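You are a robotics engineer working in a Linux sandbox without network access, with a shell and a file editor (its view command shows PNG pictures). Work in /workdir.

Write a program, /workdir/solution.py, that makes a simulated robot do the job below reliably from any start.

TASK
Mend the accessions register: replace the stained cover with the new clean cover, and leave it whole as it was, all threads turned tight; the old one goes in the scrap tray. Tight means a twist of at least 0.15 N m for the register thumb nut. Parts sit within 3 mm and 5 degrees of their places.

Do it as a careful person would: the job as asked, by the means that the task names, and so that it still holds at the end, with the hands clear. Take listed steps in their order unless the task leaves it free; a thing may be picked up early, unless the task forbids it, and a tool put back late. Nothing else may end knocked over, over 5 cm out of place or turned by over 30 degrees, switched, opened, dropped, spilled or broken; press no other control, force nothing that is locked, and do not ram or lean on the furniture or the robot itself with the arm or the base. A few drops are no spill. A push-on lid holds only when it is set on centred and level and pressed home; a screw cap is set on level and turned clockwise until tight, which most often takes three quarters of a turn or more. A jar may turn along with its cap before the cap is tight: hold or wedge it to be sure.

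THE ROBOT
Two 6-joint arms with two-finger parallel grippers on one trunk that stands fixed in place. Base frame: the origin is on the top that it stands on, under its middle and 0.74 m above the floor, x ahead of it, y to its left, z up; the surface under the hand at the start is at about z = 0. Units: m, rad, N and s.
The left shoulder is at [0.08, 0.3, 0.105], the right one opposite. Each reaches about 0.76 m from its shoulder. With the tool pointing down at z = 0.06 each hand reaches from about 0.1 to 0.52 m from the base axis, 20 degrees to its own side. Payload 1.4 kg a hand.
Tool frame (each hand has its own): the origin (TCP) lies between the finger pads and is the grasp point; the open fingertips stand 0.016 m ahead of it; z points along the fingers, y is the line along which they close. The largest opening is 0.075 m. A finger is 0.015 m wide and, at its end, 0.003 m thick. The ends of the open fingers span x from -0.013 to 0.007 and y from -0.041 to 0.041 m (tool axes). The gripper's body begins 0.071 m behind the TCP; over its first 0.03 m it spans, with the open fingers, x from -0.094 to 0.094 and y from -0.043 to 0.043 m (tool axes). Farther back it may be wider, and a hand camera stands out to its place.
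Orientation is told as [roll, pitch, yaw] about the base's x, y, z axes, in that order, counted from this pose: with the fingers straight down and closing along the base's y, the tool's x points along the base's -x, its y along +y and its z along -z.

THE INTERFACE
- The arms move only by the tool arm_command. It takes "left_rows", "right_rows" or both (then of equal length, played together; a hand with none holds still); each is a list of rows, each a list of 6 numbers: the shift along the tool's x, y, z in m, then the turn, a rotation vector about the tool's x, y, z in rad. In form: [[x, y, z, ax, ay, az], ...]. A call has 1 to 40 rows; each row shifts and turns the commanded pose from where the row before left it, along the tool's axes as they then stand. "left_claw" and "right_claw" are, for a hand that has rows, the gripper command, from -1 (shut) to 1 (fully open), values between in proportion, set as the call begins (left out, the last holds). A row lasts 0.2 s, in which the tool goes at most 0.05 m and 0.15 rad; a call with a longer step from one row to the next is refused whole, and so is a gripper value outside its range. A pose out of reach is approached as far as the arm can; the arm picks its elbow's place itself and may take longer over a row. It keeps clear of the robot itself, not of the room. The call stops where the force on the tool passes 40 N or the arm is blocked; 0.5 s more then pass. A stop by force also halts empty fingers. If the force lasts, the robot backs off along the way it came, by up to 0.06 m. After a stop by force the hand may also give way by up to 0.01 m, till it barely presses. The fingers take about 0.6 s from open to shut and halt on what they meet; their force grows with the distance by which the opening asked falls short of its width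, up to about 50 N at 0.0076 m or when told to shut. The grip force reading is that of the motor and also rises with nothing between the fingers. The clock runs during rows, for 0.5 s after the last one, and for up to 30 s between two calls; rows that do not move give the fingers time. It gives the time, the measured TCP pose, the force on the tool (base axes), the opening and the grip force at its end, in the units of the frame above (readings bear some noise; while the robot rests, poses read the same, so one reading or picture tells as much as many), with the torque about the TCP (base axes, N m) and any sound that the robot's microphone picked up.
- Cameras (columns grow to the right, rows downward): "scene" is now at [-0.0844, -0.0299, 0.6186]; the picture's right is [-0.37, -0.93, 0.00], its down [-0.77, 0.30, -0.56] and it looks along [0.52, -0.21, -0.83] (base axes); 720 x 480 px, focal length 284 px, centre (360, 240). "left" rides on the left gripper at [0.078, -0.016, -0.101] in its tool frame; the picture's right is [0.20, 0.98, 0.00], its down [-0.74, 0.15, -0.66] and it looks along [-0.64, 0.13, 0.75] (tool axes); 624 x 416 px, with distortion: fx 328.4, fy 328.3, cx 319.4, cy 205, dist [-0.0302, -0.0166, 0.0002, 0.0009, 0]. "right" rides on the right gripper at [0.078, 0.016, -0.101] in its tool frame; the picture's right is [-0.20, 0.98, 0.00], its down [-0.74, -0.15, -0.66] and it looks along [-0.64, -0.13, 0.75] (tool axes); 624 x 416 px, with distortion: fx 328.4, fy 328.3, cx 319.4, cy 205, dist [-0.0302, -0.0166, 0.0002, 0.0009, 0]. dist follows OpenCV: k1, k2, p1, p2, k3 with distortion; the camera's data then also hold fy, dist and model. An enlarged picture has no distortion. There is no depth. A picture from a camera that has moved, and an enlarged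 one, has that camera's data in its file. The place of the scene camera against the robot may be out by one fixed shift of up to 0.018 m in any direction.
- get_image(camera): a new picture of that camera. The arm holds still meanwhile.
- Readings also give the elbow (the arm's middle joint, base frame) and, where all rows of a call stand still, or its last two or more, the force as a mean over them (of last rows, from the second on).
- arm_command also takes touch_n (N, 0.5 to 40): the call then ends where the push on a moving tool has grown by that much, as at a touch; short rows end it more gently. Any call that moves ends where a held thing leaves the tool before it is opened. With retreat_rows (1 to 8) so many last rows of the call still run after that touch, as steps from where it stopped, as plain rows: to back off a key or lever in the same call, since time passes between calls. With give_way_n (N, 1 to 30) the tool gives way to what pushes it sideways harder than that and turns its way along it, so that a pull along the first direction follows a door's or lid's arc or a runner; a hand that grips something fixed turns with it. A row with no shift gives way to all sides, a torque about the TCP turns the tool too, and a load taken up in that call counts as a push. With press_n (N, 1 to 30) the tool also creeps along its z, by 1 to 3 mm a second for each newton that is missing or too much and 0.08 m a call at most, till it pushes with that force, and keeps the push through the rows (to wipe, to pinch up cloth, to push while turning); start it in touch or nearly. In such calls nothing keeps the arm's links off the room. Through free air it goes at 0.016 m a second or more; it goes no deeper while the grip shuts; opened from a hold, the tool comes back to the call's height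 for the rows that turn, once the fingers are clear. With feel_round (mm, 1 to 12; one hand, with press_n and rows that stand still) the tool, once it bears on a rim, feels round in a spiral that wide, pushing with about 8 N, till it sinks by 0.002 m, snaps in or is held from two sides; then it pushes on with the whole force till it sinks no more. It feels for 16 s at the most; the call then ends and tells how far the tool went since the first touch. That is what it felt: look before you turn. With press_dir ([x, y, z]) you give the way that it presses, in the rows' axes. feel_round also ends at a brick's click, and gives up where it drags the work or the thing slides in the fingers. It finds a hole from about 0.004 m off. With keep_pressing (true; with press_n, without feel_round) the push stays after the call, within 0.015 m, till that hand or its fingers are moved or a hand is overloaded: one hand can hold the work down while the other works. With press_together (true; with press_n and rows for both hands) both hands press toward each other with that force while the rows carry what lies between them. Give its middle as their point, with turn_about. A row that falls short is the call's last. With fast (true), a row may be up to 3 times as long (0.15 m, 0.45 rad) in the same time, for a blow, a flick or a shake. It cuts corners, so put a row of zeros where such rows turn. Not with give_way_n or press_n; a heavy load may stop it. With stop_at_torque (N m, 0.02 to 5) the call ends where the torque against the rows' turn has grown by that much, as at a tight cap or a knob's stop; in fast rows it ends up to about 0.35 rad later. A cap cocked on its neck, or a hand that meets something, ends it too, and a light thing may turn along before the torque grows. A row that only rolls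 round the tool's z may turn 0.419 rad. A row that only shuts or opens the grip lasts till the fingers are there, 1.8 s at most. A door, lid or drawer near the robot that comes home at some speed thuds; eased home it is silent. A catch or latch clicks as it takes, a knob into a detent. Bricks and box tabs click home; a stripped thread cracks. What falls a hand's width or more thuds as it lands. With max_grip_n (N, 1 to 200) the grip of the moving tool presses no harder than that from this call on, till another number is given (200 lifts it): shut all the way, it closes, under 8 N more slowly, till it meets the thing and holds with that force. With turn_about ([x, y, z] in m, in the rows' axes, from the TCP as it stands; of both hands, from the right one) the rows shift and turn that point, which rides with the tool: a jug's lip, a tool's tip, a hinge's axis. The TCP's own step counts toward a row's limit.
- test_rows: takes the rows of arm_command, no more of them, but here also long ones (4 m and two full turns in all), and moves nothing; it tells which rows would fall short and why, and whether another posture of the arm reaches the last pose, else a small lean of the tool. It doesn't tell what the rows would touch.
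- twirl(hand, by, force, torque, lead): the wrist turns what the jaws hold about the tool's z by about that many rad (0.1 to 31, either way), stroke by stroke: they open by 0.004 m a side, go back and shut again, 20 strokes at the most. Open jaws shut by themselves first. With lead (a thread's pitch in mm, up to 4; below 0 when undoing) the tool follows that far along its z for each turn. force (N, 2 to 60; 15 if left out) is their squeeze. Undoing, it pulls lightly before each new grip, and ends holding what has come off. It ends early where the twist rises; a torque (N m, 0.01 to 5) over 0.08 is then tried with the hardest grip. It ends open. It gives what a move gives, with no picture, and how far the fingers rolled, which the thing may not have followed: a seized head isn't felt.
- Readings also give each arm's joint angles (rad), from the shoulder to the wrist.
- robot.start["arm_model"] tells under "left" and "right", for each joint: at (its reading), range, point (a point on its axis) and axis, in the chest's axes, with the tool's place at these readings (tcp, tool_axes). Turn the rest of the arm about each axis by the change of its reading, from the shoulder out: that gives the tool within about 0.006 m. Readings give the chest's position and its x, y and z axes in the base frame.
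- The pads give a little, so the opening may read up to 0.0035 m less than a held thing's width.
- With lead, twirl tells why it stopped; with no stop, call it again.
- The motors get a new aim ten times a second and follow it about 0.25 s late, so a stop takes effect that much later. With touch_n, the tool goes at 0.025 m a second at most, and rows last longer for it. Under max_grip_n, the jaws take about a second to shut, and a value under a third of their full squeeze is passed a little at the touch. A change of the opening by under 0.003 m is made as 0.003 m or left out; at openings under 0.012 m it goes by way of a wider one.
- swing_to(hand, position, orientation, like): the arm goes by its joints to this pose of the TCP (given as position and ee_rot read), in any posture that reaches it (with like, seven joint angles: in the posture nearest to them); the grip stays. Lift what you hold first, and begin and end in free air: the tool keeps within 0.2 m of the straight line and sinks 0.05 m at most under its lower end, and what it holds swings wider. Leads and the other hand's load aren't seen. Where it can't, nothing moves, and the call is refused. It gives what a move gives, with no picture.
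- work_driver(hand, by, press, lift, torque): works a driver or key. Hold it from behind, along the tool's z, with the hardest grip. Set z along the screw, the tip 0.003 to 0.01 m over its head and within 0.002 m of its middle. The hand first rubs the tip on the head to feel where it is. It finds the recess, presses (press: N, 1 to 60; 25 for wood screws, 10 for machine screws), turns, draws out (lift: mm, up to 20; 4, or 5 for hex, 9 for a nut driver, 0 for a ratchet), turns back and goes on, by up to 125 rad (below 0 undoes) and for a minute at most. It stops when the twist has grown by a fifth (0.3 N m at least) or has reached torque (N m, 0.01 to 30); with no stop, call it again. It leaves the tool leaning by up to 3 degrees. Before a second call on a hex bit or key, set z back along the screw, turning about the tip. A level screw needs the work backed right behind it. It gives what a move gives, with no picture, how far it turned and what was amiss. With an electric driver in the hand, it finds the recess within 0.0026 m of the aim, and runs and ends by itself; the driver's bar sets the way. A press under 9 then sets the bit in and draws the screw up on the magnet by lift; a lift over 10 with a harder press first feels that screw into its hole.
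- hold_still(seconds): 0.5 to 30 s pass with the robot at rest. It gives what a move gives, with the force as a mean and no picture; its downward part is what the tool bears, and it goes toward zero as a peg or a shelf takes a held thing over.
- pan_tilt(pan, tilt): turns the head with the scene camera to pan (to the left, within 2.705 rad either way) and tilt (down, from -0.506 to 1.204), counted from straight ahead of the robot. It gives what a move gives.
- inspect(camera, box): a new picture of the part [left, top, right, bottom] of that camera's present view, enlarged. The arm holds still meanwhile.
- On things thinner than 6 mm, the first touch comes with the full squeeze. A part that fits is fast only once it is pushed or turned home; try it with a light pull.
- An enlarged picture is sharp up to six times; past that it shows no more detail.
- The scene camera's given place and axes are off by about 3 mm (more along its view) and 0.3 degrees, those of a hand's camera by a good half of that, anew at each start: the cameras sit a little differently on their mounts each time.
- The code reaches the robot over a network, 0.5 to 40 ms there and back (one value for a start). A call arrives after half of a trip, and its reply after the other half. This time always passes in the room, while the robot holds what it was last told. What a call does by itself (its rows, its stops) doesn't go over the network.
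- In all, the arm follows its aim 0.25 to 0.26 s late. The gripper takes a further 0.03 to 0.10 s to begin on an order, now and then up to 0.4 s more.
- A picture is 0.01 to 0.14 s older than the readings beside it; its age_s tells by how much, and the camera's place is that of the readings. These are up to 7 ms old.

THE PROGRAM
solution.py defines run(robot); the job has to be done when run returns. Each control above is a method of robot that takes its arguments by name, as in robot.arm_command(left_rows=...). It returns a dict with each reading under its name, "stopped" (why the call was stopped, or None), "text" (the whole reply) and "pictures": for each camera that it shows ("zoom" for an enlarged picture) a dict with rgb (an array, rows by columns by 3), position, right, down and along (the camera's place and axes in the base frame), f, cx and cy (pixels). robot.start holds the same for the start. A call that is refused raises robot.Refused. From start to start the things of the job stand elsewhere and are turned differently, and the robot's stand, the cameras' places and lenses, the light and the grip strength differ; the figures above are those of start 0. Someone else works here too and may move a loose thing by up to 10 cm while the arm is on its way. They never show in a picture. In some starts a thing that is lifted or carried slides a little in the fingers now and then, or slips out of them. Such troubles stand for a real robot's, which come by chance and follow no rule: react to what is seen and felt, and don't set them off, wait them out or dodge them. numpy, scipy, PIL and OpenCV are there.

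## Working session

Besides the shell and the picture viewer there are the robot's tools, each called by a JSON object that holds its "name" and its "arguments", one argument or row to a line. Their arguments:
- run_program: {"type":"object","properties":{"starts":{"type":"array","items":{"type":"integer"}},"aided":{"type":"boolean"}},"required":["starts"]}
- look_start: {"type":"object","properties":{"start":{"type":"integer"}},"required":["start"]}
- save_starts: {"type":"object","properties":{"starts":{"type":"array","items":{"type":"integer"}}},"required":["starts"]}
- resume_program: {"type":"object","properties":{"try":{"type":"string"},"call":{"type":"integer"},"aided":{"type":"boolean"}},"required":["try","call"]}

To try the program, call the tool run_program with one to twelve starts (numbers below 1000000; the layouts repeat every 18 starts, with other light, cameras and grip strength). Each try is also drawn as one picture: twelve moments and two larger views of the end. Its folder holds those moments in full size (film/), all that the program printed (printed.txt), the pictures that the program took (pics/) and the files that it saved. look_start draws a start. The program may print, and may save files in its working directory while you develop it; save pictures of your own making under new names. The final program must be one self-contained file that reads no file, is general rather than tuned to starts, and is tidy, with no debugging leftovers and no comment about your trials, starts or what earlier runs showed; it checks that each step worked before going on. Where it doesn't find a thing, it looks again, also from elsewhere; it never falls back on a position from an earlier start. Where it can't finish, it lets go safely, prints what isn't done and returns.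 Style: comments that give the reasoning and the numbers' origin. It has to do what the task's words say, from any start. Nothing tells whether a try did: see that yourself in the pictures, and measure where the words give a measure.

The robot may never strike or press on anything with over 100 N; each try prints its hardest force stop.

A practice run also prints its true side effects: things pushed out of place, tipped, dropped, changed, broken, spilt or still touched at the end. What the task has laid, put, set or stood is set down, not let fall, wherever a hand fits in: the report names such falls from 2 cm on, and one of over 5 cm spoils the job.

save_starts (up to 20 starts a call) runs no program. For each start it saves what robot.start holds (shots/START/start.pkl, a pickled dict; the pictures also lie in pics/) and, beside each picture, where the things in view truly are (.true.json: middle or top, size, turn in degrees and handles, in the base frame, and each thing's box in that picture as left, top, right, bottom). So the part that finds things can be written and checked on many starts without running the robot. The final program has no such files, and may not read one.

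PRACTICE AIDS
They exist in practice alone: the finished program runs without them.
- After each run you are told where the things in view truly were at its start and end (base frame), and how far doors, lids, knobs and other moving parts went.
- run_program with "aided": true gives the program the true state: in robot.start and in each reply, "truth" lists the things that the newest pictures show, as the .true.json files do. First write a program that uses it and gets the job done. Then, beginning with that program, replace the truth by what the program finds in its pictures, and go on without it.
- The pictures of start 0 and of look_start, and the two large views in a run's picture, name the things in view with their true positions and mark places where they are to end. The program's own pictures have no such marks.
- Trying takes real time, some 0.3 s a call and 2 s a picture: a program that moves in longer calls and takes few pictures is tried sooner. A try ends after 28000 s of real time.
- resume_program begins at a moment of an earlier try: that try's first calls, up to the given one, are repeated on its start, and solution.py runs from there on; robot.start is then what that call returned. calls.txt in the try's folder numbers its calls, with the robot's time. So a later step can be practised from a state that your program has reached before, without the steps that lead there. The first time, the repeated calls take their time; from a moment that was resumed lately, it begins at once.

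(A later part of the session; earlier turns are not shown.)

```bash
cd /workdir && sed -n 381,738p src/p6*.py
```

```text
            if nut.pose[2, 2] > 0.98 and foot[2] < 0.008 and room > NUT_RADIUS:
                nut.lies(level((*foot[:2], 0), 0), 0.003)
                self.look(self.worker, nut, tries=8)
                return
            self.turn_over(nut)
            self.survey([nut])
        raise Trouble('a thumb nut does not stand upright')

    def take_nuts_off(self):
        for post in self.posts_near_first():
            if self.turns_out[post] is not None:
                self.reach_nut(post)
                self.unscrew(post)
                self.park_nut()

    def start_nut(self, post):
        """Set the nut in the jaws on its post and turn it till its thread holds."""
        arm, register = self.worker, self.register
        sunk = self.viewing_grip(post) @ inv(arm.grip)
        on_tip = level((*POSTS[post, :2], POST_TOP - PAGES_TOP), heading(sunk))
        self.carry(arm, register.pose @ on_tip)
        register.lies(register.pose, 0.003)
        for offset in SEARCH:
            self.look(arm, register, tries=20)
            arm.settle(raised(register.pose @ on_tip @ pose(offset), 0.005) @ arm.grip)
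            for _ in range(3):
                self.look(arm, register, tries=3)
                if arm.take_aim(register.pose @ on_tip @ pose(offset), 0 * UP):
                    break
            self.turns_out[post] = THREAD_TURNS
            arm.dip(register.pose @ on_tip, 0 * UP, POST_CONE + 0.003)
            # Once the nut is over the cone, 0.1 rad clockwise makes its thread bite.
            arm.turn_load(-0.3)
            self.look(arm, register, tries=3)
            if not self.comes_off():
                arm.load = None
                self.stroke(post, 0)
                return
            self.turns_out[post] = None
            self.lift(arm)
            self.carry(arm, register.pose @ on_tip)
        raise Trouble('a thumb nut does not go on its post')

    def put_nuts_on(self):
        """The far one first, so that no nut is carried over the other."""
        for nut in self.loose_nuts():
            if not nut.witness:
                self.stand_up(nut)
        for post in self.posts_near_first()[::-1]:
            if self.turns_out[post] is None:
                self.hold()
                self.pick_nut(self.nuts[post])
                self.start_nut(post)
            elif self.turns_out[post] != 0:
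                self.reach_nut(post)
            else:
                continue
            self.screw_down(post)
            self.leave_nut()

    def tighten_in_turn(self):
        """Each nut squeezes the pages and so slackens the other: go on till one needs hardly any more."""
        for post in np.tile(self.posts_near_first()[::-1], 2):
            self.reach_nut(post)
            self.turns_out[post] = 0.0
            self.tighten(post)
            self.leave_nut()
            if -self.turns_out[post] * 2 * np.pi * SEAT_STIFFNESS < 0.08:
                break

    # ---- moving covers

    def grip_costs(self, arm, covers):
        """For each cover pose and each grip, the cost of working there; infinite if out of reach."""
        grips, costs = map(np.array, zip(*bar_grips()))
        lifted = covers.copy()
        lifted[:, 2, 3] = np.maximum(self.carrying_height(self.new, covers), covers[:, 2, 3] + 0.015)
        angles, reached = arm.solve((lifted[:, None] @ grips).reshape(-1, 4, 4), margin=0.07)
        result = np.full(len(reached), np.inf)
        which = np.flatnonzero(reached)
        if len(which):
            low, reached = arm.solve(covers[which // len(grips)] @ grips[which % len(grips)], margin=0.07)
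            own_room = arm.own_room(low)
            cramped = np.maximum(SPACE - np.minimum(self.clearance(arm, angles[which]), own_room + 0.005), 0)
            result[which] = np.where(reached & (own_room > 0.004), costs[which % len(grips)] + 25 * cramped, np.inf)
        return result.reshape(len(covers), -1)

    def on_pages(self):
        """Shifted by 0.08 m, a cover is clear of the posts and its middle still 0.02 m within the pages' end."""
        return [self.register.pose @ pose((shift, 0, 0)) for shift in (0.06, 0.08)]

    def table_room(self, cover, poses):
        """How far a cover at these poses is from the other things, the robot's feet and the table's edge."""
        rims = place_in_each(poses, COVER_RIM)
        rooms = [np.where(self.room.table[cells(rims)], self.room.clearance(rims), -1).min(1)]
        rooms += [thing.distance(rims).min(1) for thing in (self.register, self.tray, self.old, self.new)
                  if thing is not cover and thing is not self.top]
        round_things = [(nut.pose[:3, 3], NUT_RADIUS) for nut in self.loose_nuts()]
        for point, radius in round_things + [(POLE[0], 0.05)] + [(arm.base, 0.085) for arm in self.arms]:
            local = ((point - poses[:, :3, 3])[:, None] @ poses[:, :3, :3])[:, 0]
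            rooms.append(outside(local, *COVER_SIZE) - radius)
        return np.min(rooms, axis=0)

    def stopovers(self, cover):
        """Poses at which a cover can be laid down for a new grip: on bare table, or on the bare pages."""
        steps = np.arange(-0.16, 0.161, 0.04)
        poses = np.array([level((*(cover.pose[:2, 3] + (x, y)), 0), yaw)
                          for x in steps for y in steps for yaw in np.arange(16) * np.pi / 8])
        return np.array([*poses[self.table_room(cover, poses) > 0.025], *self.on_pages()])

    def plan(self, cover, goals):
        """The arm, grip and pose for a cover's next move to one of the goals, and whether it is the last.

        A goal is a row of poses that one grip must reach.
        """
        grips = np.array([grip for grip, _ in bar_grips()])
        shunned = sum(0.5 * (abs(cover.pose @ grips - tool) < 0.02).all((1, 2)) for tool in self.missed)
        here = {arm: self.grip_costs(arm, cover.pose[None])[0] + shunned for arm in self.arms}
        there = {arm: np.array([self.grip_costs(arm, goal).max(0) for goal in goals]) for arm in self.arms}
        arm = min(self.arms, key=lambda either: (here[either] + there[either]).min())
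        costs = here[arm] + there[arm]
        goal, grip = np.unravel_index(costs.argmin(), costs.shape)
        best, least = (arm, grips[grip], goals[goal, 0], True), costs.min()
        # Laying the cover down on the way is worth it only to avoid a very awkward grip.
        if least > 1.5:
            stops = self.stopovers(cover)
            at_stop = {arm: self.grip_costs(arm, stops) for arm in self.arms}
            onward = np.min([(at_stop[arm] + there[arm].min(0)).min(1) for arm in self.arms], axis=0)
            onward += 1 + np.array([norm(gap(cover.pose, stop) * [2, 2, 0, 0, 0, 0.2]) for stop in stops])
            for arm in self.arms:
                costs = here[arm] + at_stop[arm] + onward[:, None]
                stop, grip = np.unravel_index(costs.argmin(), costs.shape)
                if costs.min() < least:
                    best, least = (arm, grips[grip], stops[stop], False), costs.min()
        if least == np.inf:
            raise Trouble(f'the {cover.name} is out of reach')
        return best

    def pick_cover(self, arm, cover, grip):
        self.rest(arm.other)
        # On the register, the pages hide the edges of the board.
        cover.edges = register_edges if cover.pose[2, 3] > 0.015 else cover_edges
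        cover.doubt, cover.witness = np.maximum(cover.doubt, [0.005, 0.005, 0, 0, 0, 0.03]), None
        self.approach(arm, cover, grip, OPENING)
        self.take(arm, cover, 2 * BAR_HALF, 50)
        if cover is self.top:
            self.register.lies(level((*cover.pose[:2, 3], PAGES_TOP), heading(cover.pose)), 0.003)
            self.bind(None)
        if cover.pose[2, 3] > 0.008:
            cover.pose = self.on_pages()[0]        # where to lay it if it has to be put back
        self.lift(arm)
        cover.edges = cover_edges
        self.check_load(arm)

    def bring(self, cover, goals):
        """Get a cover into a hand that can take it to one of the goals. Returns that arm and goal."""
        self.draw_near(cover)
        for _ in range(3):
            arm, grip, goal, last = self.plan(cover, goals)
            self.missed.append(cover.pose @ grip)
            self.pick_cover(arm, cover, grip)
            self.missed.pop()
            if last:
                return arm, goal
            self.carry(arm, goal)
            self.put_down(arm, goal, OPENING)
            self.rest(arm)
        raise Trouble(f'the {cover.name} cannot be brought to its place')

    def slide_plan(self, cover):
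        """The arm, its grip on the board and the shift that bring a cover's bar well within reach, if that helps."""
        arm = min(self.arms, key=lambda either: norm(cover.pose[:3, 3] - either.base))
        as_it_lies = min(self.grip_costs(either, cover.pose[None]).min() for either in self.arms)
        if cover.pose[2, 3] > 0.002 or as_it_lies < 0.5:
            return None
        shifts = np.vstack([ring(0 * UP, radius) for radius in np.arange(0.03, 0.19, 0.03)])
        goals, halfway = (np.array([pose(part * shift) @ cover.pose for shift in shifts]) for part in (1, 0.5))
        least = min(self.table_room(cover, cover.pose[None])[0], 0.02)
        free = np.minimum(self.table_room(cover, goals), self.table_room(cover, halfway)) >= least
        costs = np.where(free, self.grip_costs(arm, goals).min(1) + 3 * norm(shifts, axis=1), np.inf)
        # The fingers are to press as near to the cover's middle as they can, with the camera facing it.
        grips = np.array([pointing_down((x, y, BOARD + FINGERTIP), yaw) for x in (0, 0.04, 0.08, -0.04)
                          for y in (0, 0.03, -0.03) for yaw in np.arange(8) * np.pi / 4])
        awkward = 5 * norm(grips[:, :2, 3], axis=1) + 2 * (grips[:, :2, 0] * grips[:, :2, 3]).sum(1)
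        for frame in (cover.pose, goals[costs.argmin()]):
            angles, reached = arm.solve(frame @ grips, margin=0.15)
            awkward += np.where(reached, self.cramped(arm, angles), np.inf)
        if costs.min() < as_it_lies and awkward.min() < np.inf:
            return arm, grips[awkward.argmin()], shifts[costs.argmin()]
        return None

    def draw_near(self, cover):
        """Press the open fingertips on a cover whose bar is too near or too far, and drag it over the table."""
        for _ in range(2):
            move = self.slide_plan(cover)
            if move is None:
                return
            arm, grip, shift = move
            self.rest(arm.other)
            self.approach(arm, cover, raised(grip, 0.004), OPENING)
            # Aimed 8 mm too low, the arm presses with about 5 N; the drag then leaves it 0.02 m behind its aim.
            start, far = arm.tool, shift * (1 + 0.02 / norm(shift))
            steps = np.vstack([np.outer(eased(3), -0.008 * UP), np.outer(eased(20), far) - 0.008 * UP])
            path, reached = arm.solve_leaning([pose(step) @ cover.pose @ grip for step in steps], 0.1)
            arm.follow(path[reached], touching=True)
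            cover.lies(pose(gap(start, arm.tool)[:3] * [1, 1, 0]) @ cover.pose, 0.005)
            self.rise(arm)
            self.look(arm, cover, tries=20)

    def over_posts(self):
        return np.array([[self.register.pose @ pose((PEEP, 0, 0)), self.register.pose]])

    def in_tray(self):
        """Shifted toward its free end, a cover leaves the outer finger room inside the rim."""
        return np.array([[self.tray.pose @ level(TRAY_FLOOR * UP, yaw) @ pose((0.006, 0, 0))] for yaw in (0, np.pi)])

    def draw_near_new_cover(self):
        """Done first, while no nuts lie in its way; and no nut comes off unless the job can be finished."""
        self.draw_near(self.new)
        self.plan(self.new, self.over_posts())

    def old_cover_is_scrapped(self):
        """Flat, and within the tray's outline."""
        rim = place(self.old.pose, COVER_RIM)
        return self.top is not self.old and self.tray.distance(rim).max() < 0.002 and rim[:, 2].max() < 0.016

    def scrap_old_cover(self):
        self.release()
        self.survey([self.register, self.old, self.new, self.tray])
        if self.old_cover_is_scrapped():
            return
        arm, goal = self.bring(self.old, self.in_tray())
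        for _ in range(3):
            self.carry(arm, goal)
            # The tray may have been moved meanwhile; its rim shows all round the cover.
            self.scene()
            self.spot_tray()
            before, goal = goal, min(self.in_tray()[:, 0], key=lambda frame: abs(gap(goal, frame)[5]))
            if norm(gap(before, goal)[:2]) < 0.01:
                break
        self.put_down(arm, goal, 0.04)
        self.survey([self.register, self.old, self.new, self.tray])
        if not self.old_cover_is_scrapped():
            raise Trouble('the stained cover is not in the tray')

    def slide_down(self, arm):
        """Lower a cover whose holes have found the posts, 6 mm at a time: pushed harder, it binds on them."""
        for _ in range(10):
            middle = place(arm.load_pose, BETWEEN_HOLES)
            flat = level(middle, heading(self.register.pose)) @ pose(-BETWEEN_HOLES)
            if middle[2] < PAGES_TOP + 0.004:
                self.register.lies(raised(flat, PAGES_TOP - middle[2]), 0.003)
                return True
            arm.jiggle(raised(flat, -0.006) @ arm.grip)
        return False

    def fit_new_cover(self):
        if self.top is self.new:
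            return
        register = self.register
        arm, _ = self.bring(self.new, self.over_posts())
        for offset in SEARCH:
            self.carry(arm, self.over_posts()[0, 0])
            register.lies(register.pose, 0.004)
            self.look(arm, register, tries=30)
            on_tips = raised(register.pose, POST_TOP - PAGES_TOP) @ pose(offset)
            arm.settle(raised(on_tips, 0.007) @ arm.grip)
            arm.take_aim(on_tips, BETWEEN_HOLES)
            arm.dip(on_tips, BETWEEN_HOLES, 0.008)
            self.check_load(arm)
            if place(arm.load_pose, BETWEEN_HOLES)[2] < POST_TOP - 0.0035 and self.slide_down(arm):
                self.put_down(arm, register.pose, OPENING)
                self.bind(self.new)
                self.look(arm, register, tries=20)
                return
            self.lift(arm)
        raise Trouble('the clean cover does not go on the posts')

    # ---- ending, and starting afresh

    def check_all(self):
        """With the hands folded away, see that all is where it belongs."""
        self.release()
        self.survey([self.register, self.old, self.tray])
        if not self.old_cover_is_scrapped():
            self.scrap_old_cover()

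    def set_down(self, arm):
        """Put a load where it can safely lie; failing that, lower it on the spot till it touches."""
        try:
            self.check_load(arm)
            self.lift(arm)
            if arm.load in self.nuts:
                self.park_nut()
            else:
                goal = arm.load.pose
                self.carry(arm, goal)
                self.put_down(arm, goal, OPENING)
        except Trouble:
            if arm.load and arm.width > 0.018:
                arm.line(raised(arm.tool, -arm.load_pose[2, 3]), step=0.004, lean=0.3, touching=True, touch_n=8)
            if arm.load:
                self.let_go(arm, OPENING)

    def free_hands(self):
        for arm in self.arms:
            if arm.load in self.nuts and self.turns_out[self.nuts.index(arm.load)] is not None:
                arm.load = None               # it may be on its thread
            if arm.load:
                self.set_down(arm)
            elif not (self.holding and arm is self.holder):
                if arm.width < OPENING - 0.005:
                    arm.jaws(OPENING)
                self.rise(arm)
        self.release()

    def start_afresh(self):
        """After a trouble: empty the hands and find everything anew."""
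        self.free_hands()
        if self.worker:
            self.survey([self.register, self.old, self.new, self.tray, *self.nuts])
            for nut in self.loose_nuts():
                if nut.pose[2, 3] > 0.002:        # on something, and so in the way
                    self.stand_up(nut)

    def attempt(self, step):
        """Every step can be taken up again from wherever a trouble has left it."""
        for retry in range(ATTEMPTS):
            try:
                if retry:
                    self.start_afresh()
                step()
                return True
            except (Trouble, self.robot.Refused) as trouble:
                print(f'Trouble: {trouble}')
        return False


def run(robot):
    job = Job(robot)
    steps = [('finding the parts', job.find_things),
             ('getting the clean cover within reach', job.draw_near_new_cover),
             ('taking the thumb nuts off', job.take_nuts_off),
             ('laying the stained cover in the scrap tray', job.scrap_old_cover),
             ('fitting the clean cover', job.fit_new_cover),
             ('screwing the thumb nuts on', job.put_nuts_on),
             ('tightening them in turn', job.tighten_in_turn),
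             ('the last check', job.check_all)]
    while steps and job.attempt(steps[0][1]):
        steps.pop(0)
    if not steps:
        print('The register is mended and the stained cover is in the scrap tray.')
        return
    try:
        job.free_hands()
    except (Trouble, robot.Refused) as trouble:
        print(f'Trouble: {trouble}')
    print('Not done: ' + '; '.join(name for name, _ in steps) + '.')
```

```bash
cd /workdir && cat src/p4*.py
```

```text
# ------------------------------------------------------------------------------------ the arms

JOINTS = [0, 1, 3, 4, 5, 6]          # the third of the seven angles belongs to no real joint
SHOULDER, WRIST_PITCH, WRIST_YAW, WRIST_ROLL = 1, 3, 4, 5
# How far each joint trails its command while it slides (rad, at a reach of 0.37 m), and how stiffly
# its motor pulls (N m per rad); both measured by stepping the joints and reading angle and force.
FRICTION = np.array([7, 21, 19, 14, 13.5, 12]) * 1e-3
STIFFNESS = np.array([80, 80, 80, 10, 10, 10])
STILL = [0.0] * 6
# A figure for the wrist that takes the fingers up to 4 mm off in every direction, and back through the middle.
JIGGLE = np.sin(np.arange(1, 25)[:, None] * np.pi / 12 * [0, 0, 0, 2, 3, 1]) * [0, 0, 0, 0.02, 0.02, 0.015]
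# The left hand in its tool frame, as balls of x, y, z and radius: body, camera and fingers.
HAND_BALLS = np.array([[-0.044, 0, -0.145, 0.045], [-0.044, 0, -0.095, 0.052], [0.02, 0, -0.105, 0.035],
                       [0.078, -0.018, -0.116, 0.028], [-0.01, 0.032, -0.057, 0.03], [-0.01, -0.032, -0.057, 0.03],
                       [0, 0.025, -0.002, 0.018], [0, -0.025, -0.002, 0.018]])
HAND = slice(-len(HAND_BALLS), None)
FOOT_PLATE = 0.055, 0.1


class Chain:
    """An arm's kinematics as its motors see it. All methods work on whole batches."""

    def __init__(self, model, chest):
        self.home = np.array(model['at'])[JOINTS]
        self.low, self.high = np.array(model['range'])[JOINTS].T
        self.points = np.array(model['point'])[JOINTS] + chest
        self.axes = np.array(model['axis'])[JOINTS]
        self.axes /= norm(self.axes, axis=1)[:, None]
        self.cross = np.cross(np.eye(3), self.axes[:, None])
        axes = Rotation.from_matrix(np.array(model['tool_axes']).T).as_matrix()
        self.tool = pose(np.add(model['tcp'], chest), axes)
        self.base = self.points[0] * [1, 1, 0]

    def forward(self, angles):
        """The tool's poses, and a point on each joint's axis with that axis."""
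        turns = np.atleast_2d(angles) - self.home
        rotation, shift = np.tile(np.eye(3), (len(turns), 1, 1)), np.zeros((len(turns), 3))
        points, axes = [], []
        for turn, point, axis, cross in zip(turns.T[..., None, None], self.points, self.axes, self.cross):
            points.append(rotation @ point + shift)
            axes.append(rotation @ axis)
            rotation = rotation @ (np.eye(3) + np.sin(turn) * cross + (1 - np.cos(turn)) * cross @ cross)
            shift = points[-1] - rotation @ point
        tools = np.tile(np.eye(4), (len(turns), 1, 1))
        tools[:, :3, :3], tools[:, :3, 3] = rotation @ self.tool[:3, :3], rotation @ self.tool[:3, 3] + shift
        return tools, np.stack(points, 1), np.stack(axes, 1)

    def jacobian(self, angles, point):
        """How a point that rides on the tool moves with each joint."""
        _, points, axes = self.forward(angles)
        return np.cross(axes[0], point - points[0]).T

    def inverse(self, goals, seed=None):
        """Newton's method from an elbow-up posture; also tells which goals it has reached."""
        if seed is None:
            reach, home_reach = goals[:, :3, 3] - self.base, self.tool[:3, 3] - self.base
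            swing = np.arctan2(reach[:, 1], reach[:, 0]) - np.arctan2(home_reach[1], home_reach[0])
            angles = np.tile(np.r_[self.home[0], 0.3, 1.7, 1.1, self.home[4:]], (len(goals), 1))
            angles[:, 0] += swing * np.sign(self.axes[0, 2])
            angles[:, 5] += wrap(tool_yaw(goals) - tool_yaw(self.tool) - swing) * np.sign(self.axes[5, 2])
        else:
            angles = np.tile(seed, (len(goals), 1))
        busy = np.arange(len(goals))
        for _ in range(12):
            tools, points, axes = self.forward(angles[busy])
            turn = np.cross(tools[:, :3, :3], goals[busy, :3, :3], axis=1).sum(2) / 2
            miss = np.c_[goals[busy, :3, 3] - tools[:, :3, 3], turn]
            columns = np.concatenate([np.cross(axes, tools[:, None, :3, 3] - points), axes], 2)
            normal = columns @ columns.swapaxes(1, 2) + 1e-8 * np.eye(6)
            step = np.linalg.solve(normal, columns @ miss[..., None])[..., 0]
            size = abs(step).max(1)
            angles[busy] += step * (0.5 / np.maximum(size, 0.5))[:, None]
            busy = busy[size > 1e-4]
            if not len(busy):
                break
        angles[:, 5] = wrap(angles[:, 5])
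        return angles, ~np.isin(np.arange(len(goals)), busy)

    def spare(self, angles):
        """How far the nearest joint is from its stop."""
        return np.minimum(angles - self.low, self.high - angles).min(-1)


class Arm:
    """One arm, commanded in true poses.

    What the readings get wrong is estimated by a Kalman filter. Its state holds the joints'
    zero offsets, their passing play, the shift between this arm and the scene camera, and the
    pose of the thing last looked at.
    """

    OFFSET, PLAY, SHIFT, TARGET = slice(0, 6), slice(6, 12), slice(12, 15), slice(15, 21)
    PLAY_SIZE = 0.003        # rad; the scatter of camera poses at equal readings
    MARGIN = 0.04            # rad kept from a joint's stop, for the lead that friction needs

    def __init__(self, robot, side):
        self.robot, self.side = robot, side
        self.chain = Chain(robot.start['arm_model'][side], np.array(robot.start['chest position']))
        # The sizes of the errors are those of the robot's description.
        self.error = np.zeros(21)
        self.doubt = np.diag(np.repeat([0.015, 0.035, self.PLAY_SIZE, 0.012, 0.002, 0], [3, 3, 6, 2, 1, 6]) ** 2)
        self.other = self.target = None
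        self.load = self.held = None      # the thing in the jaws, and its pose in the camera's frame
        self.angles = self.chain.home
        self.take_reading(robot.start)
        self.aim = self.angles.copy()     # the joints' command: rows only shift it, so it must be tracked
        self.drag = np.ones(6)            # this arm's friction, as a share of the usual
        self.lens = View(robot.start['pictures'][side])
        self.mount = self.find_mount()

    def find_mount(self):
        """The camera's pose in the tool's frame. It is up to 4 mm from where it is said to be; the fingers show how."""
        given, doubt = inv(self.lens.pose) @ self.read_pose, np.diag(np.repeat([0.002, 0.003], 3) ** 2)
        fit = Fit(self.lens, lambda eye: finger_edges(eye, self.width), given, doubt, tries=8)
        return inv(fit.pose if fit.matched > 70 else given)       # half of the outline

    def take_reading(self, reply):
        self.reply = reply
        rotation = Rotation.from_euler('xyz', self.reading('ee_rot')).as_matrix() @ FINGERS_DOWN
        self.read_pose = pose(self.reading('position'), rotation)
        # The pose is told with more digits than the angles.
        angles = self.chain.inverse(self.read_pose[None], self.reading('joint angles')[JOINTS])[0][0]
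        moved, self.angles = abs(angles - self.angles), angles
        keep = np.ones_like(self.error)
        keep[self.PLAY] = np.exp(-moved / 0.1 - min(moved.sum() / 0.1, 0.2))
        self.error *= keep
        self.doubt = self.doubt * np.outer(keep, keep) + np.diag((1 - keep ** 2) * self.PLAY_SIZE ** 2)
        self.doubt[self.OFFSET, self.OFFSET] += np.diag(0.001 ** 2 * moved)    # sag varies with posture

    def reading(self, name):
        return np.array(self.reply[f'{self.side}_{name}'])

    @property
    def width(self):
        return float(self.reading('width'))

    def tool_at(self, angles, error=None):
        error = self.error if error is None else error
        tools = self.chain.forward(angles + error[..., self.OFFSET] + error[..., self.PLAY])[0]
        tools[:, :3, 3] += error[..., self.SHIFT]
        return tools

    @property
    def tool(self):
        return self.tool_at(self.angles)[0]

    @property
    def base(self):
        return self.chain.base + self.error[self.SHIFT]

    def body(self, angles=None):
        """Centres and radii of balls that fill the arm, sized from pictures of it."""
        angles = self.angles if angles is None else angles
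        tools, joints, axes = self.chain.forward(angles + self.error[self.OFFSET])
        base, shoulder, elbow, wrist, knuckle, _ = joints.swapaxes(0, 1)
        knee = elbow + 0.2 * np.cross(wrist - elbow, axes[:, 2])        # the forearm is cranked
        links = [(base * [1, 1, 0.3], base, 2, 0.055), (shoulder, elbow, 7, 0.045), (elbow, knee, 2, 0.055),
                 (knee, wrist, 7, 0.042), (wrist, knuckle, 2, 0.045)]
        hand = HAND_BALLS * [1, 1 if self.side == 'left' else -1, 1, 1]
        centres = [np.linspace(start, end, count, axis=1) for start, end, count, _ in links]
        centres.append(place_in_each(tools, hand[:, :3]))
        radii = np.repeat([link[3] for link in links], [link[2] for link in links])
        return np.concatenate(centres, 1) + self.error[self.SHIFT], np.r_[radii, hand[:, 3]]

    def own_room(self, angles):
        """How far the hand is from its own base, upper arm and foot plate. Below zero, the robot won't go on."""
        centres, radii = self.body(angles)
        apart = norm(centres[:, HAND, None] - centres[:, None, :9], axis=3) - radii[HAND, None] - radii[:9]
        ends = centres[:, [-5, -2, -1]] - self.base          # the camera and the fingertips
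        plate = np.hypot(np.maximum(outside(ends, *FOOT_PLATE), 0), np.maximum(ends[..., 2] - 0.02, 0))
        plate -= (0.065, 0.03, 0.03)
        return np.minimum(apart.min((1, 2)), plate.min(1))

    def solve(self, goals, margin=MARGIN):
        """The readings at which the tool truly has these poses, and which of them can be had."""
        angles, reached = self.chain.inverse(pose(-self.error[self.SHIFT]) @ np.asarray(goals))
        angles -= self.error[self.OFFSET] + self.error[self.PLAY]
        return angles, reached & (self.chain.spare(angles) > margin)

    def solve_leaning(self, goals, most):
        """As solve, but the tool may lean outward about its TCP: that lengthens the reach."""
        goals = np.array(goals)
        angles, reached = self.solve(goals)
        for lean in np.arange(0.02, most + 1e-6, 0.02):
            short = np.flatnonzero(~reached)
            if not len(short):
                break
            axes = np.cross(goals[short, :3, 3] - self.base, UP)
            leaning = goals[short]
            leaning[:, :3, :3] = spin(lean * axes / norm(axes, axis=1)[:, None]) @ leaning[:, :3, :3]
            angles[short], reached[short] = self.solve(leaning)
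        return angles, reached

    # ---- moving

    def send(self, aims, opening=None, wait=0, **options):
        """Command these joint angles row by row, after so many rows of waiting for the jaws."""
        aims = np.clip(aims, self.chain.low + 0.005, self.chain.high - 0.005)
        poses = self.chain.forward(np.vstack([self.aim, aims]))[0]
        longest = np.array([0.049, 0.147]) * (3 if options.get('fast') else 1)
        rows = [STILL] * wait
        for start, end in zip(poses, poses[1:]):
            twist = gap(start, end)
            count = int(max(norm(twist[:3]) / longest[0], norm(twist[3:]) / longest[1])) + 1
            for part in range(count):
                axes = nudged(start, twist * part / count)[:3, :3]
                rows.append(np.r_[twist[:3] @ axes, twist[3:] @ axes] / count)
        # Two rows at rest let the arm arrive, and give the force as a mean.
        rows = np.array(rows + [STILL] * 2).tolist()
        if opening is not None:
            options[self.side + '_claw'] = 2 * opening / FULL_OPENING - 1
        for first in range(0, len(rows), 40):
            reply = self.robot.arm_command(**{self.side + '_rows': rows[first:first + 40]}, **options)
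            # A stop sets both arms' commands to where they are. A row that falls short does so for one.
            halted = [self, self.other] if reply['stopped'] else [self] if 'out of reach' in reply['text'] else []
            if halted:
                reply = self.robot.hold_still(seconds=0.5)
            for arm in (self, self.other):
                arm.take_reading(reply)
                arm.aim = arm.angles.copy() if arm in halted else arm.aim
            if halted:
                return False
        self.aim = aims[-1]
        return True

    def friction(self, angles):
        """The shoulder's friction grows with its load, and so with the reach."""
        reach = norm((self.tool_at(angles)[0, :3, 3] - self.base)[:2])
        return FRICTION * self.drag * [1, reach / 0.37, 1, 1, 1, 1]

    def follow(self, path, touching=False, **options):
        """Go through these angles, each joint's command running ahead by its friction.

        A joint that is not to move keeps its command, so friction holds it exactly in place.
        """
        friction, lead, aims = self.friction(path[-1]), self.aim - self.angles, []
        for before, after in zip([self.angles, *path], path):
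            # Two milliradians of travel swing the lead all the way over.
            share = np.minimum(abs(after - before) / 0.002, 1)
            lead = lead + share * (np.sign(after - before) * friction - lead)
            if not aims and not options.get('fast'):
                aims.append(before + lead)
            aims.append(after + lead)
        if not self.send(np.array(aims), **options):
            return False
        if not touching and not options.get('fast'):
            # A joint that slid freely to the end trails by just its friction. So its miss tells
            # how wrong the friction and the tracked command are; less surely after a long swing.
            way = np.sign(lead) * (abs(lead) > 0.99 * friction)
            overshoot = way * (self.angles - path[-1]) * (0.8 if len(path) < 10 else 0.3)
            self.drag = np.clip(self.drag - 0.2 * np.clip(overshoot / FRICTION, -0.4, 0.4), 0.6, 1.5)
            self.aim = self.aim + way * (overshoot + self.friction(path[-1]) - friction)
        return True

    def line(self, goal, step=0.03, lean=0.1, **options):
        """Go straight to a pose, about that far in each row."""
        start = self.tool
        twist = gap(start, goal)
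        count = int(1.3 * max(norm(twist[:3]) / step, norm(twist[3:]) / 0.11)) + 1
        path, reached = self.solve_leaning([nudged(start, twist * share) for share in eased(count)], lean)
        if not reached[-1] or abs(np.diff(np.vstack([self.angles, path[reached]]), axis=0)).max() > 1:
            raise Trouble(f'the {self.side} hand cannot reach')
        return self.follow(path[reached], **options)

    def settle(self, goal, within=0.002):
        """Go straight to a pose, and again while the TCP is farther than that from it; less fussy each time."""
        for slack in (1, 1, 1, 2, 3):
            miss = gap(self.tool, goal)
            if norm(miss[:3]) < slack * within and abs(miss[5]) < slack * 0.03:
                return
            self.line(goal, step=0.015, lean=0.3)

    def dip_steps(self, goal, point):
        """The turns of shoulder and wrist that take a point of the load to its place at that pose."""
        here = self.load_pose @ pose(point)
        angles = self.angles + self.error[self.OFFSET]
        slopes = np.vstack([self.chain.jacobian(angles, here[:3, 3] - self.error[self.SHIFT]),
                            self.chain.forward(angles)[2][0, :, 2]])
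        steps, joints = np.zeros(6), [SHOULDER, WRIST_PITCH, WRIST_YAW, WRIST_ROLL]
        steps[joints] = np.linalg.solve(slopes[:, joints], gap(here, goal @ pose(point))[[0, 1, 2, 5]])
        return steps

    def take_aim(self, goal, point):
        """Inch the wrist till a dip of the shoulder alone will do. True if it was so already.

        Friction makes the big joints miss by millimetres, but a step of 0.002 rad in the wrist
        is only 0.4 mm at the fingers.
        """
        for attempt in range(6):
            steps = self.dip_steps(goal, point)
            way = np.sign(steps) * (abs(steps) > [1, 1, 1, 0.002, 0.002, 0.006])
            if not way.any():
                return attempt == 0
            # A joint that already pulls that way follows one to one; another is turned round gently.
            lead = np.maximum(way * (self.aim - self.angles), 0.8 * self.friction(self.angles))
            self.send(np.where(way, self.angles + steps + way * lead, self.aim)[None])
        return False

    def dip(self, goal, point, depth):
        """Turn the shoulder alone till the load just bears on that pose, and jiggle it on by that depth."""
        start, shoulder = self.angles, np.arange(6) == SHOULDER
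        touch = start + shoulder * self.dip_steps(raised(goal, -0.0015), point)
        end = start + shoulder * self.dip_steps(raised(goal, -depth), point)
        self.follow(start + eased(6)[:, None] * (touch - start), touching=True)
        self.follow(np.linspace(touch, end, len(JIGGLE)) + JIGGLE, touching=True)

    def jiggle(self, goal):
        """Work the load down to a pose. Under a light push it slips off whatever edge it has caught on."""
        end, reached = self.solve_leaning([goal], 0.1)
        if not reached[0]:
            raise Trouble(f'the {self.side} hand cannot reach')
        self.follow(np.linspace(self.angles, end[0], len(JIGGLE)) + JIGGLE, touching=True)

    def turn_load(self, angle):
        """Turn the command about the load's own axis, so that whatever push there is stays as it is."""
        load = self.chain.forward(self.aim)[0][0] @ inv(self.grip)
        poses = np.array([load @ level(0 * UP, share * angle) @ self.grip for share in eased(4)])
        self.send(self.chain.inverse(poses, self.aim)[0])

    def relax(self):
        """Stop pushing: bring the command back to where the arm is."""
        self.send(self.aim + eased(4)[:, None] * (self.angles - self.aim))

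    def jaws(self, opening, force=None):
        options = {} if force is None else {'max_grip_n': force}
        self.send(self.aim[None], opening=opening, **options)

    # ---- looking

    def picture(self, around=None):
        """A picture from the hand's camera, or an enlarged one about a point of the base frame."""
        if around is None:
            view = self.lens = View(self.robot.get_image(camera=self.side)['pictures'][self.side])
        else:
            box = self.lens.box(place(inv(self.camera()), around), 240)
            view = View(self.robot.inspect(camera=self.side, box=box)['pictures']['zoom'])
        for part in hand_outline(self.width):
            view.hide(place(inv(self.mount), part))
        return view

    def camera(self, error=None):
        return self.tool_at(self.angles, error)[0] @ self.mount

    @property
    def grip(self):
        """The tool's pose in the frame of its load."""
        return inv(self.mount @ self.held)

    @property
    def load_pose(self):
        return self.camera() @ self.held

    def measure(self, thing, view, tries=1):
        """Fit a thing that lies still. That corrects both its pose and the arm's errors."""
        error, doubt = self.error.copy(), self.doubt.copy()
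        if self.target is not thing or thing.witness is not self:
            doubt[self.TARGET], doubt[:, self.TARGET] = 0, 0
        doubt[self.TARGET, self.TARGET] += np.diag(thing.doubt ** 2)

        def sighted(state):
            return inv(self.camera(state)) @ nudged(thing.pose, state[self.TARGET])

        guess = sighted(error)
        slope = np.array([gap(guess, sighted(error + 1e-5 * unit)) / 1e-5 for unit in np.eye(len(error))]).T
        spread = slope @ doubt @ slope.T
        fit = Fit(view, thing.edges, guess, spread, tries)
        if not fit.convincing:
            return False
        gain = doubt @ slope.T @ inv(spread)
        for _ in range(3):            # repeated, because errors of degrees are not quite linear
            error = error + gain @ gap(sighted(error), fit.pose)
        thing.lies(nudged(thing.pose, error[self.TARGET]), 0.0004)
        thing.witness, self.target, error[self.TARGET] = self, thing, 0
        self.error, self.doubt = error, doubt - gain @ (spread - fit.doubt) @ gain.T
        return True


def hand_outline(width):
    """Convex parts of the hand in the tool's frame, a little large, as its camera sees them."""
    parts = [box_corners((-0.094, 0.02), (-0.05, 0.05), (-0.10, -0.071))]
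    for side in (-1, 1):
        inner = side * (width / 2 - 0.001)
        tip = box_corners((-0.011, 0.007), (inner, inner + side * 0.006), (FINGERTIP + 0.001,))
        root = box_corners((-0.03, 0.015), (inner, inner + side * 0.032), (-0.07,))
        parts.append(np.vstack([tip, root]))
    return parts
```

```bash
cd /workdir && cat dev/rec.py dev/e15.py; cat dev/g.sh dev/tr.sh; ls runs | tail -12; ls runs/040_start13
```

```text
# ======== development only
import pickle, os, time, traceback, sys
np.set_printoptions(precision=3,suppress=True,linewidth=200)
class Rec:
    def __init__(s,robot): s.robot=robot; s.log=[]; s.start=robot.start; s.note={}; s.Refused=robot.Refused; s.last=robot.start; s.n=0; s.t=robot.start['time']
    def __getattr__(s,name):
        def f(**kw):
            r=getattr(s.robot,name)(**kw);s.n+=1
            s.log.append(dict(name=name,kw=kw,r=r,note=dict(s.note),n=s.n))
            if 'time' in r: s.last=r;s.t=r['time']
            if r.get('stopped'): say('STOP',r['stopped'][:110])
            for k in r:
                if 'reach' in k or 'sound' in k or 'hear' in k or 'leant' in k: say('NOTE',k[:30],str(r[k])[:110])
            return r
        return f
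    def save(s): pickle.dump(dict(start=s.start,log=s.log),open('log.pkl','wb'))
RB=None;OUT=None
def say(*a):
    OUT.write(f'[{RB.n} {RB.t:.0f}] '+' '.join(f'{x:.3f}' if isinstance(x,float) else str(x) for x in a)+'\n');OUT.flush()
def truth(name,r=None): return [level([*t['centre'][:2],t['foot_top_z'][0]],np.radians(t['yaw'])) for t in (r or RB.last).get('truth',[]) if t['name']==name and 'centre' in t]
def draw(view,frame,model,name=None):
    im=view.image.astype('u1');E=model(inv(frame)[:3,3]);found,across,seen,sharp=find_edges(view,frame,E,3);u=view.pixels(place(frame,E[:,:3]))
    good=sharp&(abs(((u-found)*across).sum(1))<1.5)
    for p,s,g in zip(u,seen,good):
        if s: cv2.circle(im,(int(round(p[0])),int(round(p[1]))),1,(0,255,0) if g else (0,128,255),-1)
    if name: cv2.imwrite(name,im[...,::-1])
    return im
_fit=Fit.__init__
def _fit2(s,view,model,guess,doubt,tries=1):
    _fit(s,view,model,guess,doubt,tries)
    say('fit',model.__name__,'OK' if s.convincing else 'FAIL',s.matched,round(s.share,2),(s.twist[:3]*1e3).round(1),np.degrees(s.twist[3:]).round(1))
    draw(view,s.pose,model,f'f{RB.n:03d}.jpg')
Fit.__init__=_fit2
def _trace(cls,names):
    for name in names:
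        if not hasattr(cls,name): continue
        def mk(name,f):
            def g(s,*a,**k):
                say('>',name,*[getattr(x,'side',None) or getattr(x,'name',None) or (x if np.isscalar(x) else '') for x in a]);return f(s,*a,**k)
            return g
        setattr(cls,name,mk(name,getattr(cls,name)))
_trace(Job,'survey hold release reach_nut unscrew park_nut take put_down pick_cover carry draw_near approach start_afresh start_nut tighten screw_down set_down pick_nut slide_down examine turn_over stand_up move_load'.split())
_follow=Arm.follow
def _follow2(s,path,touching=False,**o):
    r=_follow(s,path,touching,**o);d=gap(s.tool_at(path[-1])[0],s.tool)
    say('  mv',s.side[0],len(path),'F' if o.get('fast') else '','T' if touching else '','tcp',(s.tool[:3,3]*1e3).round(1),'miss',(d[:3]*1e3).round(1),((s.angles-path[-1])*1e3).round(0).astype(int),'w',round(s.width*1e3,1),'F',s.reading('wrist_force'),'Mz',s.reading('moment')[2]);return r
Arm.follow=_follow2
CK='/workdir/tmp/ck';os.makedirs(CK,exist_ok=True)
def _key(r): return '%.1f_%.4f_%.4f_%.4f'%(r['time'],r['left_position'][0],r['left_position'][1],r['right_position'][1])
class _P(pickle.Pickler):
    def persistent_id(s,o):
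        if o is RB: return ('rb',)
        if isinstance(o,type(say)) and o.__name__.endswith('_edges'): return ('g',o.__name__)
        if isinstance(o,type) and globals().get(o.__name__) is o and o.__name__ in ('Job','Arm','Chain','Room','Thing','View','Nut'): return ('g',o.__name__)
class _U(pickle.Unpickler):
    def persistent_load(s,p): return RB if p[0]=='rb' else globals()[p[1]]
def checkpoint(job,label):
    r=RB.hold_still(seconds=.5);say('CHECKPOINT',label,'call',RB.n)
    _P(open(f'{CK}/{_key(r)}.pkl','wb')).dump((job,label,RB.n,{k:v for k,v in RB.start.items() if k!='pictures'}))
def restore():
    if RB.start['time']==0: return Job(RB),None
    job,label,RB.n,RB.start=_U(open(CK+'/'+min(os.listdir(CK),key=lambda f:norm((np.array(f[:-4].split('_'),float)-np.array(_key(RB.start).split('_'),float))*[.01,1,1,1])),'rb')).load();job.arms[0].other,job.arms[1].other=job.arms[::-1];return job,label
def stages(steps):
    job,label=restore();names=[n for n,_ in steps]
    for n,f in steps[0 if label is None else names.index(label)+1:]:
        say('=====',n);f(job);checkpoint(job,n)
    return job
def run(robot):
    global RB,OUT
    RB=Rec(robot);OUT=open('trace.txt','w')
    try: go()
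    except Exception: t='\n'.join(l[:150] for l in traceback.format_exc().split('\n') if l.strip(' ~^') and ' in g' not in l and 'say(' not in l);say(t[-900:]);print(t[-500:])
    finally: RB.save()
import builtins
def print(*a): say('PRINT',*a);builtins.print(*a)
_ta=Arm.take_aim
def _ta2(s,goal,point):
    n=RB.n;b=s.dip_steps(goal,point);r=_ta(s,goal,point);say('  aim',RB.n-n,(b[3:]*1e3).round(1),'->',(s.dip_steps(goal,point)[3:]*1e3).round(1));return r
Arm.take_aim=_ta2
_ms=Arm.measure
def _ms2(s,thing,view,tries=1):
    r=_ms(s,thing,view,tries)
    if s.load and thing.name=='register': say('  load in register',(place(inv(thing.pose)@s.load_pose,POSTS.mean(0)*[1,1,0] if s.load.half_size[0]>.05 else 0*UP)*1e3).round(1),'tilt',round(np.degrees(tilt_of(s.load_pose)),1))
    return r
Arm.measure=_ms2
def tell():
    T=RB.last.get('truth',[]);say('TRUTH',[(t['name'][-7:],t['centre'],t['yaw'],t['tilt']) for t in T if 'centre' in t and 'leaf' not in t['name']])
def whole(extra=()):
    def step(name):
        def f(j):
            if not j.attempt(getattr(j,name)): j.free_hands();raise Exception('gave up '+name)
        return name,f
    return stages([step(n) for n in 'find_things draw_near_new_cover take_nuts_off scrap_old_cover fit_new_cover put_nuts_on tighten_in_turn check_all'.split()]+list(extra))
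_tg=Job.tighten
def _tg2(s,post):
    a=s.turns_out[post];_tg(s,post);say('  TIGHTENED',post,float(a),'->',float(s.turns_out[post]),float(s.twist))
Job.tighten=_tg2
_co=Job.comes_off
def _co2(s):
    r=_co(s);say('  comes_off',r);return r
Job.comes_off=_co2
def nuts_true():
    for e in RB.log[::-1]:
        if e['r'].get('truth'): return [(np.round(np.array(t['centre'])*1e3).astype(int).tolist(),t['tilt']) for t in e['r']['truth'] if 'nut' in t['name'] and 'centre' in t]
_ex=Job.examine
def _ex2(s,nut):
    m=place(nut.pose,NUT_MIDDLE*UP)
    try: _ex(s,nut)
    finally: say('EXAM from',(m*1e3).round(),'to',(place(nut.pose,NUT_MIDDLE*UP)*1e3).round(1),'tilt',round(np.degrees(np.arccos(nut.pose[2,2]))),'true',nuts_true())
Job.examine=_ex2
_ffn=fit_fallen_nut
def fit_fallen_nut(views,middle):
    global say
    keep,say=say,lambda *a:None;Fit.__init__=_fit
    try: r=_ffn(views,middle)
    finally: say=keep;Fit.__init__=_fit2
    pickle.dump(([v.__dict__ for v in views],middle,r,nuts_true()),open(f'views{RB.n:03d}.pkl','wb'))
    cv2.imwrite(f'x{RB.n:03d}.jpg',np.hstack([draw(v,inv(v.pose)@(pose(middle) if r is None else r),nut_edges) for v in views])[...,::-1]);return r

DROPS={}
_ml=Job.move_load
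def _ml2(s,arm,goal):
    key=arm.load.name;n=DROPS.setdefault(key,[0,0]);n[0]+=1
    rng=np.random.default_rng([n[0],len(key),int(abs(RB.start['right_position'][0])*1e4),int(abs(RB.start['left_position'][0])*1e4)])
    if n[1]>=(1 if 'nut' in key else 2) or rng.random()>(.2 if 'nut' in key else .7 if n[1]==0 else .4): return _ml(s,arm,goal)
    n[1]+=1;share=rng.uniform(.15,1)
    def follow(path,**o):
        del arm.follow;k=max(int(share*len(path)),2);arm.follow(path[:k]);arm.jaws(.05);say('DROPPED',key,k,len(path));return False
    arm.follow=follow
    try: _ml(s,arm,goal)
    finally: arm.__dict__.pop('follow',None)
Job.move_load=_ml2
_sv=Job.survey
def _sv2(s,things):
    try: _sv(s,things)
    finally:
        if any(n[1] for n in DROPS.values()) and s.new.pose is not None:
            T={t['name']:t for t in RB.last.get('truth',[]) if 'centre' in t}
            say('SURVEY',*['%s est %s %d t%d true %s %s t%s;'%(c.name[:5],(place(c.pose,.007*UP)*1e3).round().astype(int),np.degrees(heading(c.pose)),np.degrees(tilt_of(c.pose)),*((np.round(np.array(T[c.name]['centre'])*1e3).astype(int),T[c.name]['yaw'],T[c.name]['tilt']) if c.name in T else '???')) for c in (s.old,s.new) if c in things])
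Job.survey=_sv2
def go(): whole()
for d in /workdir/runs/$1*; do echo == $d; grep -E "PRINT|STOP|EXAM|RESULT|NOTE|DROPPED${2:+|$2}" $d/trace.txt | cut -c1-170; done
awk -v a=$2 -v b=$3 '{n=substr($1,2)+0} n>=a&&n<=b' /workdir/runs/$1/trace.txt | cut -c1-${4:-165} | sed 's/  */ /g'
039_start0
039_start14
039_start2
039_start9
040_start1
040_start110
040_start122
040_start124
040_start125
040_start13
040_start6
040_start9
calls.txt
f000.jpg
f005.jpg
f006.jpg
f010.jpg
f012.jpg
f017.jpg
f020.jpg
f022.jpg
f026.jpg
f031.jpg
f040.jpg
f042.jpg
f045.jpg
f049.jpg
f054.jpg
f058.jpg
f062.jpg
f066.jpg
f071.jpg
f075.jpg
f079.jpg
f083.jpg
f087.jpg
f090.jpg
f093.jpg
f096.jpg
f100.jpg
f103.jpg
f105.jpg
f110.jpg
f114.jpg
f118.jpg
f122.jpg
f126.jpg
f130.jpg
f134.jpg
f138.jpg
f144.jpg
f150.jpg
f154.jpg
f157.jpg
f160.jpg
f163.jpg
f167.jpg
f175.jpg
f176.jpg
f179.jpg
f181.jpg
f186.jpg
f188.jpg
f191.jpg
f194.jpg
f204.jpg
f205.jpg
f206.jpg
f209.jpg
f210.jpg
f211.jpg
f214.jpg
f216.jpg
f219.jpg
f221.jpg
f224.jpg
f227.jpg
f235.jpg
f236.jpg
f237.jpg
f240.jpg
f241.jpg
f242.jpg
f245.jpg
f247.jpg
f250.jpg
f252.jpg
f254.jpg
f258.jpg
f265.jpg
f266.jpg
f267.jpg
f271.jpg
f273.jpg
f279.jpg
f281.jpg
f283.jpg
f284.jpg
f294.jpg
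f299.jpg
f303.jpg
f308.jpg
f316.jpg
f318.jpg
f321.jpg
f325.jpg
f338.jpg
f339.jpg
f345.jpg
f349.jpg
f357.jpg
f359.jpg
f366.jpg
f369.jpg
f370.jpg
f371.jpg
f375.jpg
f378.jpg
f382.jpg
f389.jpg
f390.jpg
f394.jpg
f395.jpg
f398.jpg
f399.jpg
f402.jpg
f403.jpg
f406.jpg
f407.jpg
f410.jpg
f411.jpg
film
film.png
log.pkl
pics
printed.txt
solution.py
trace.txt
views344.pkl
x344.jpg
```

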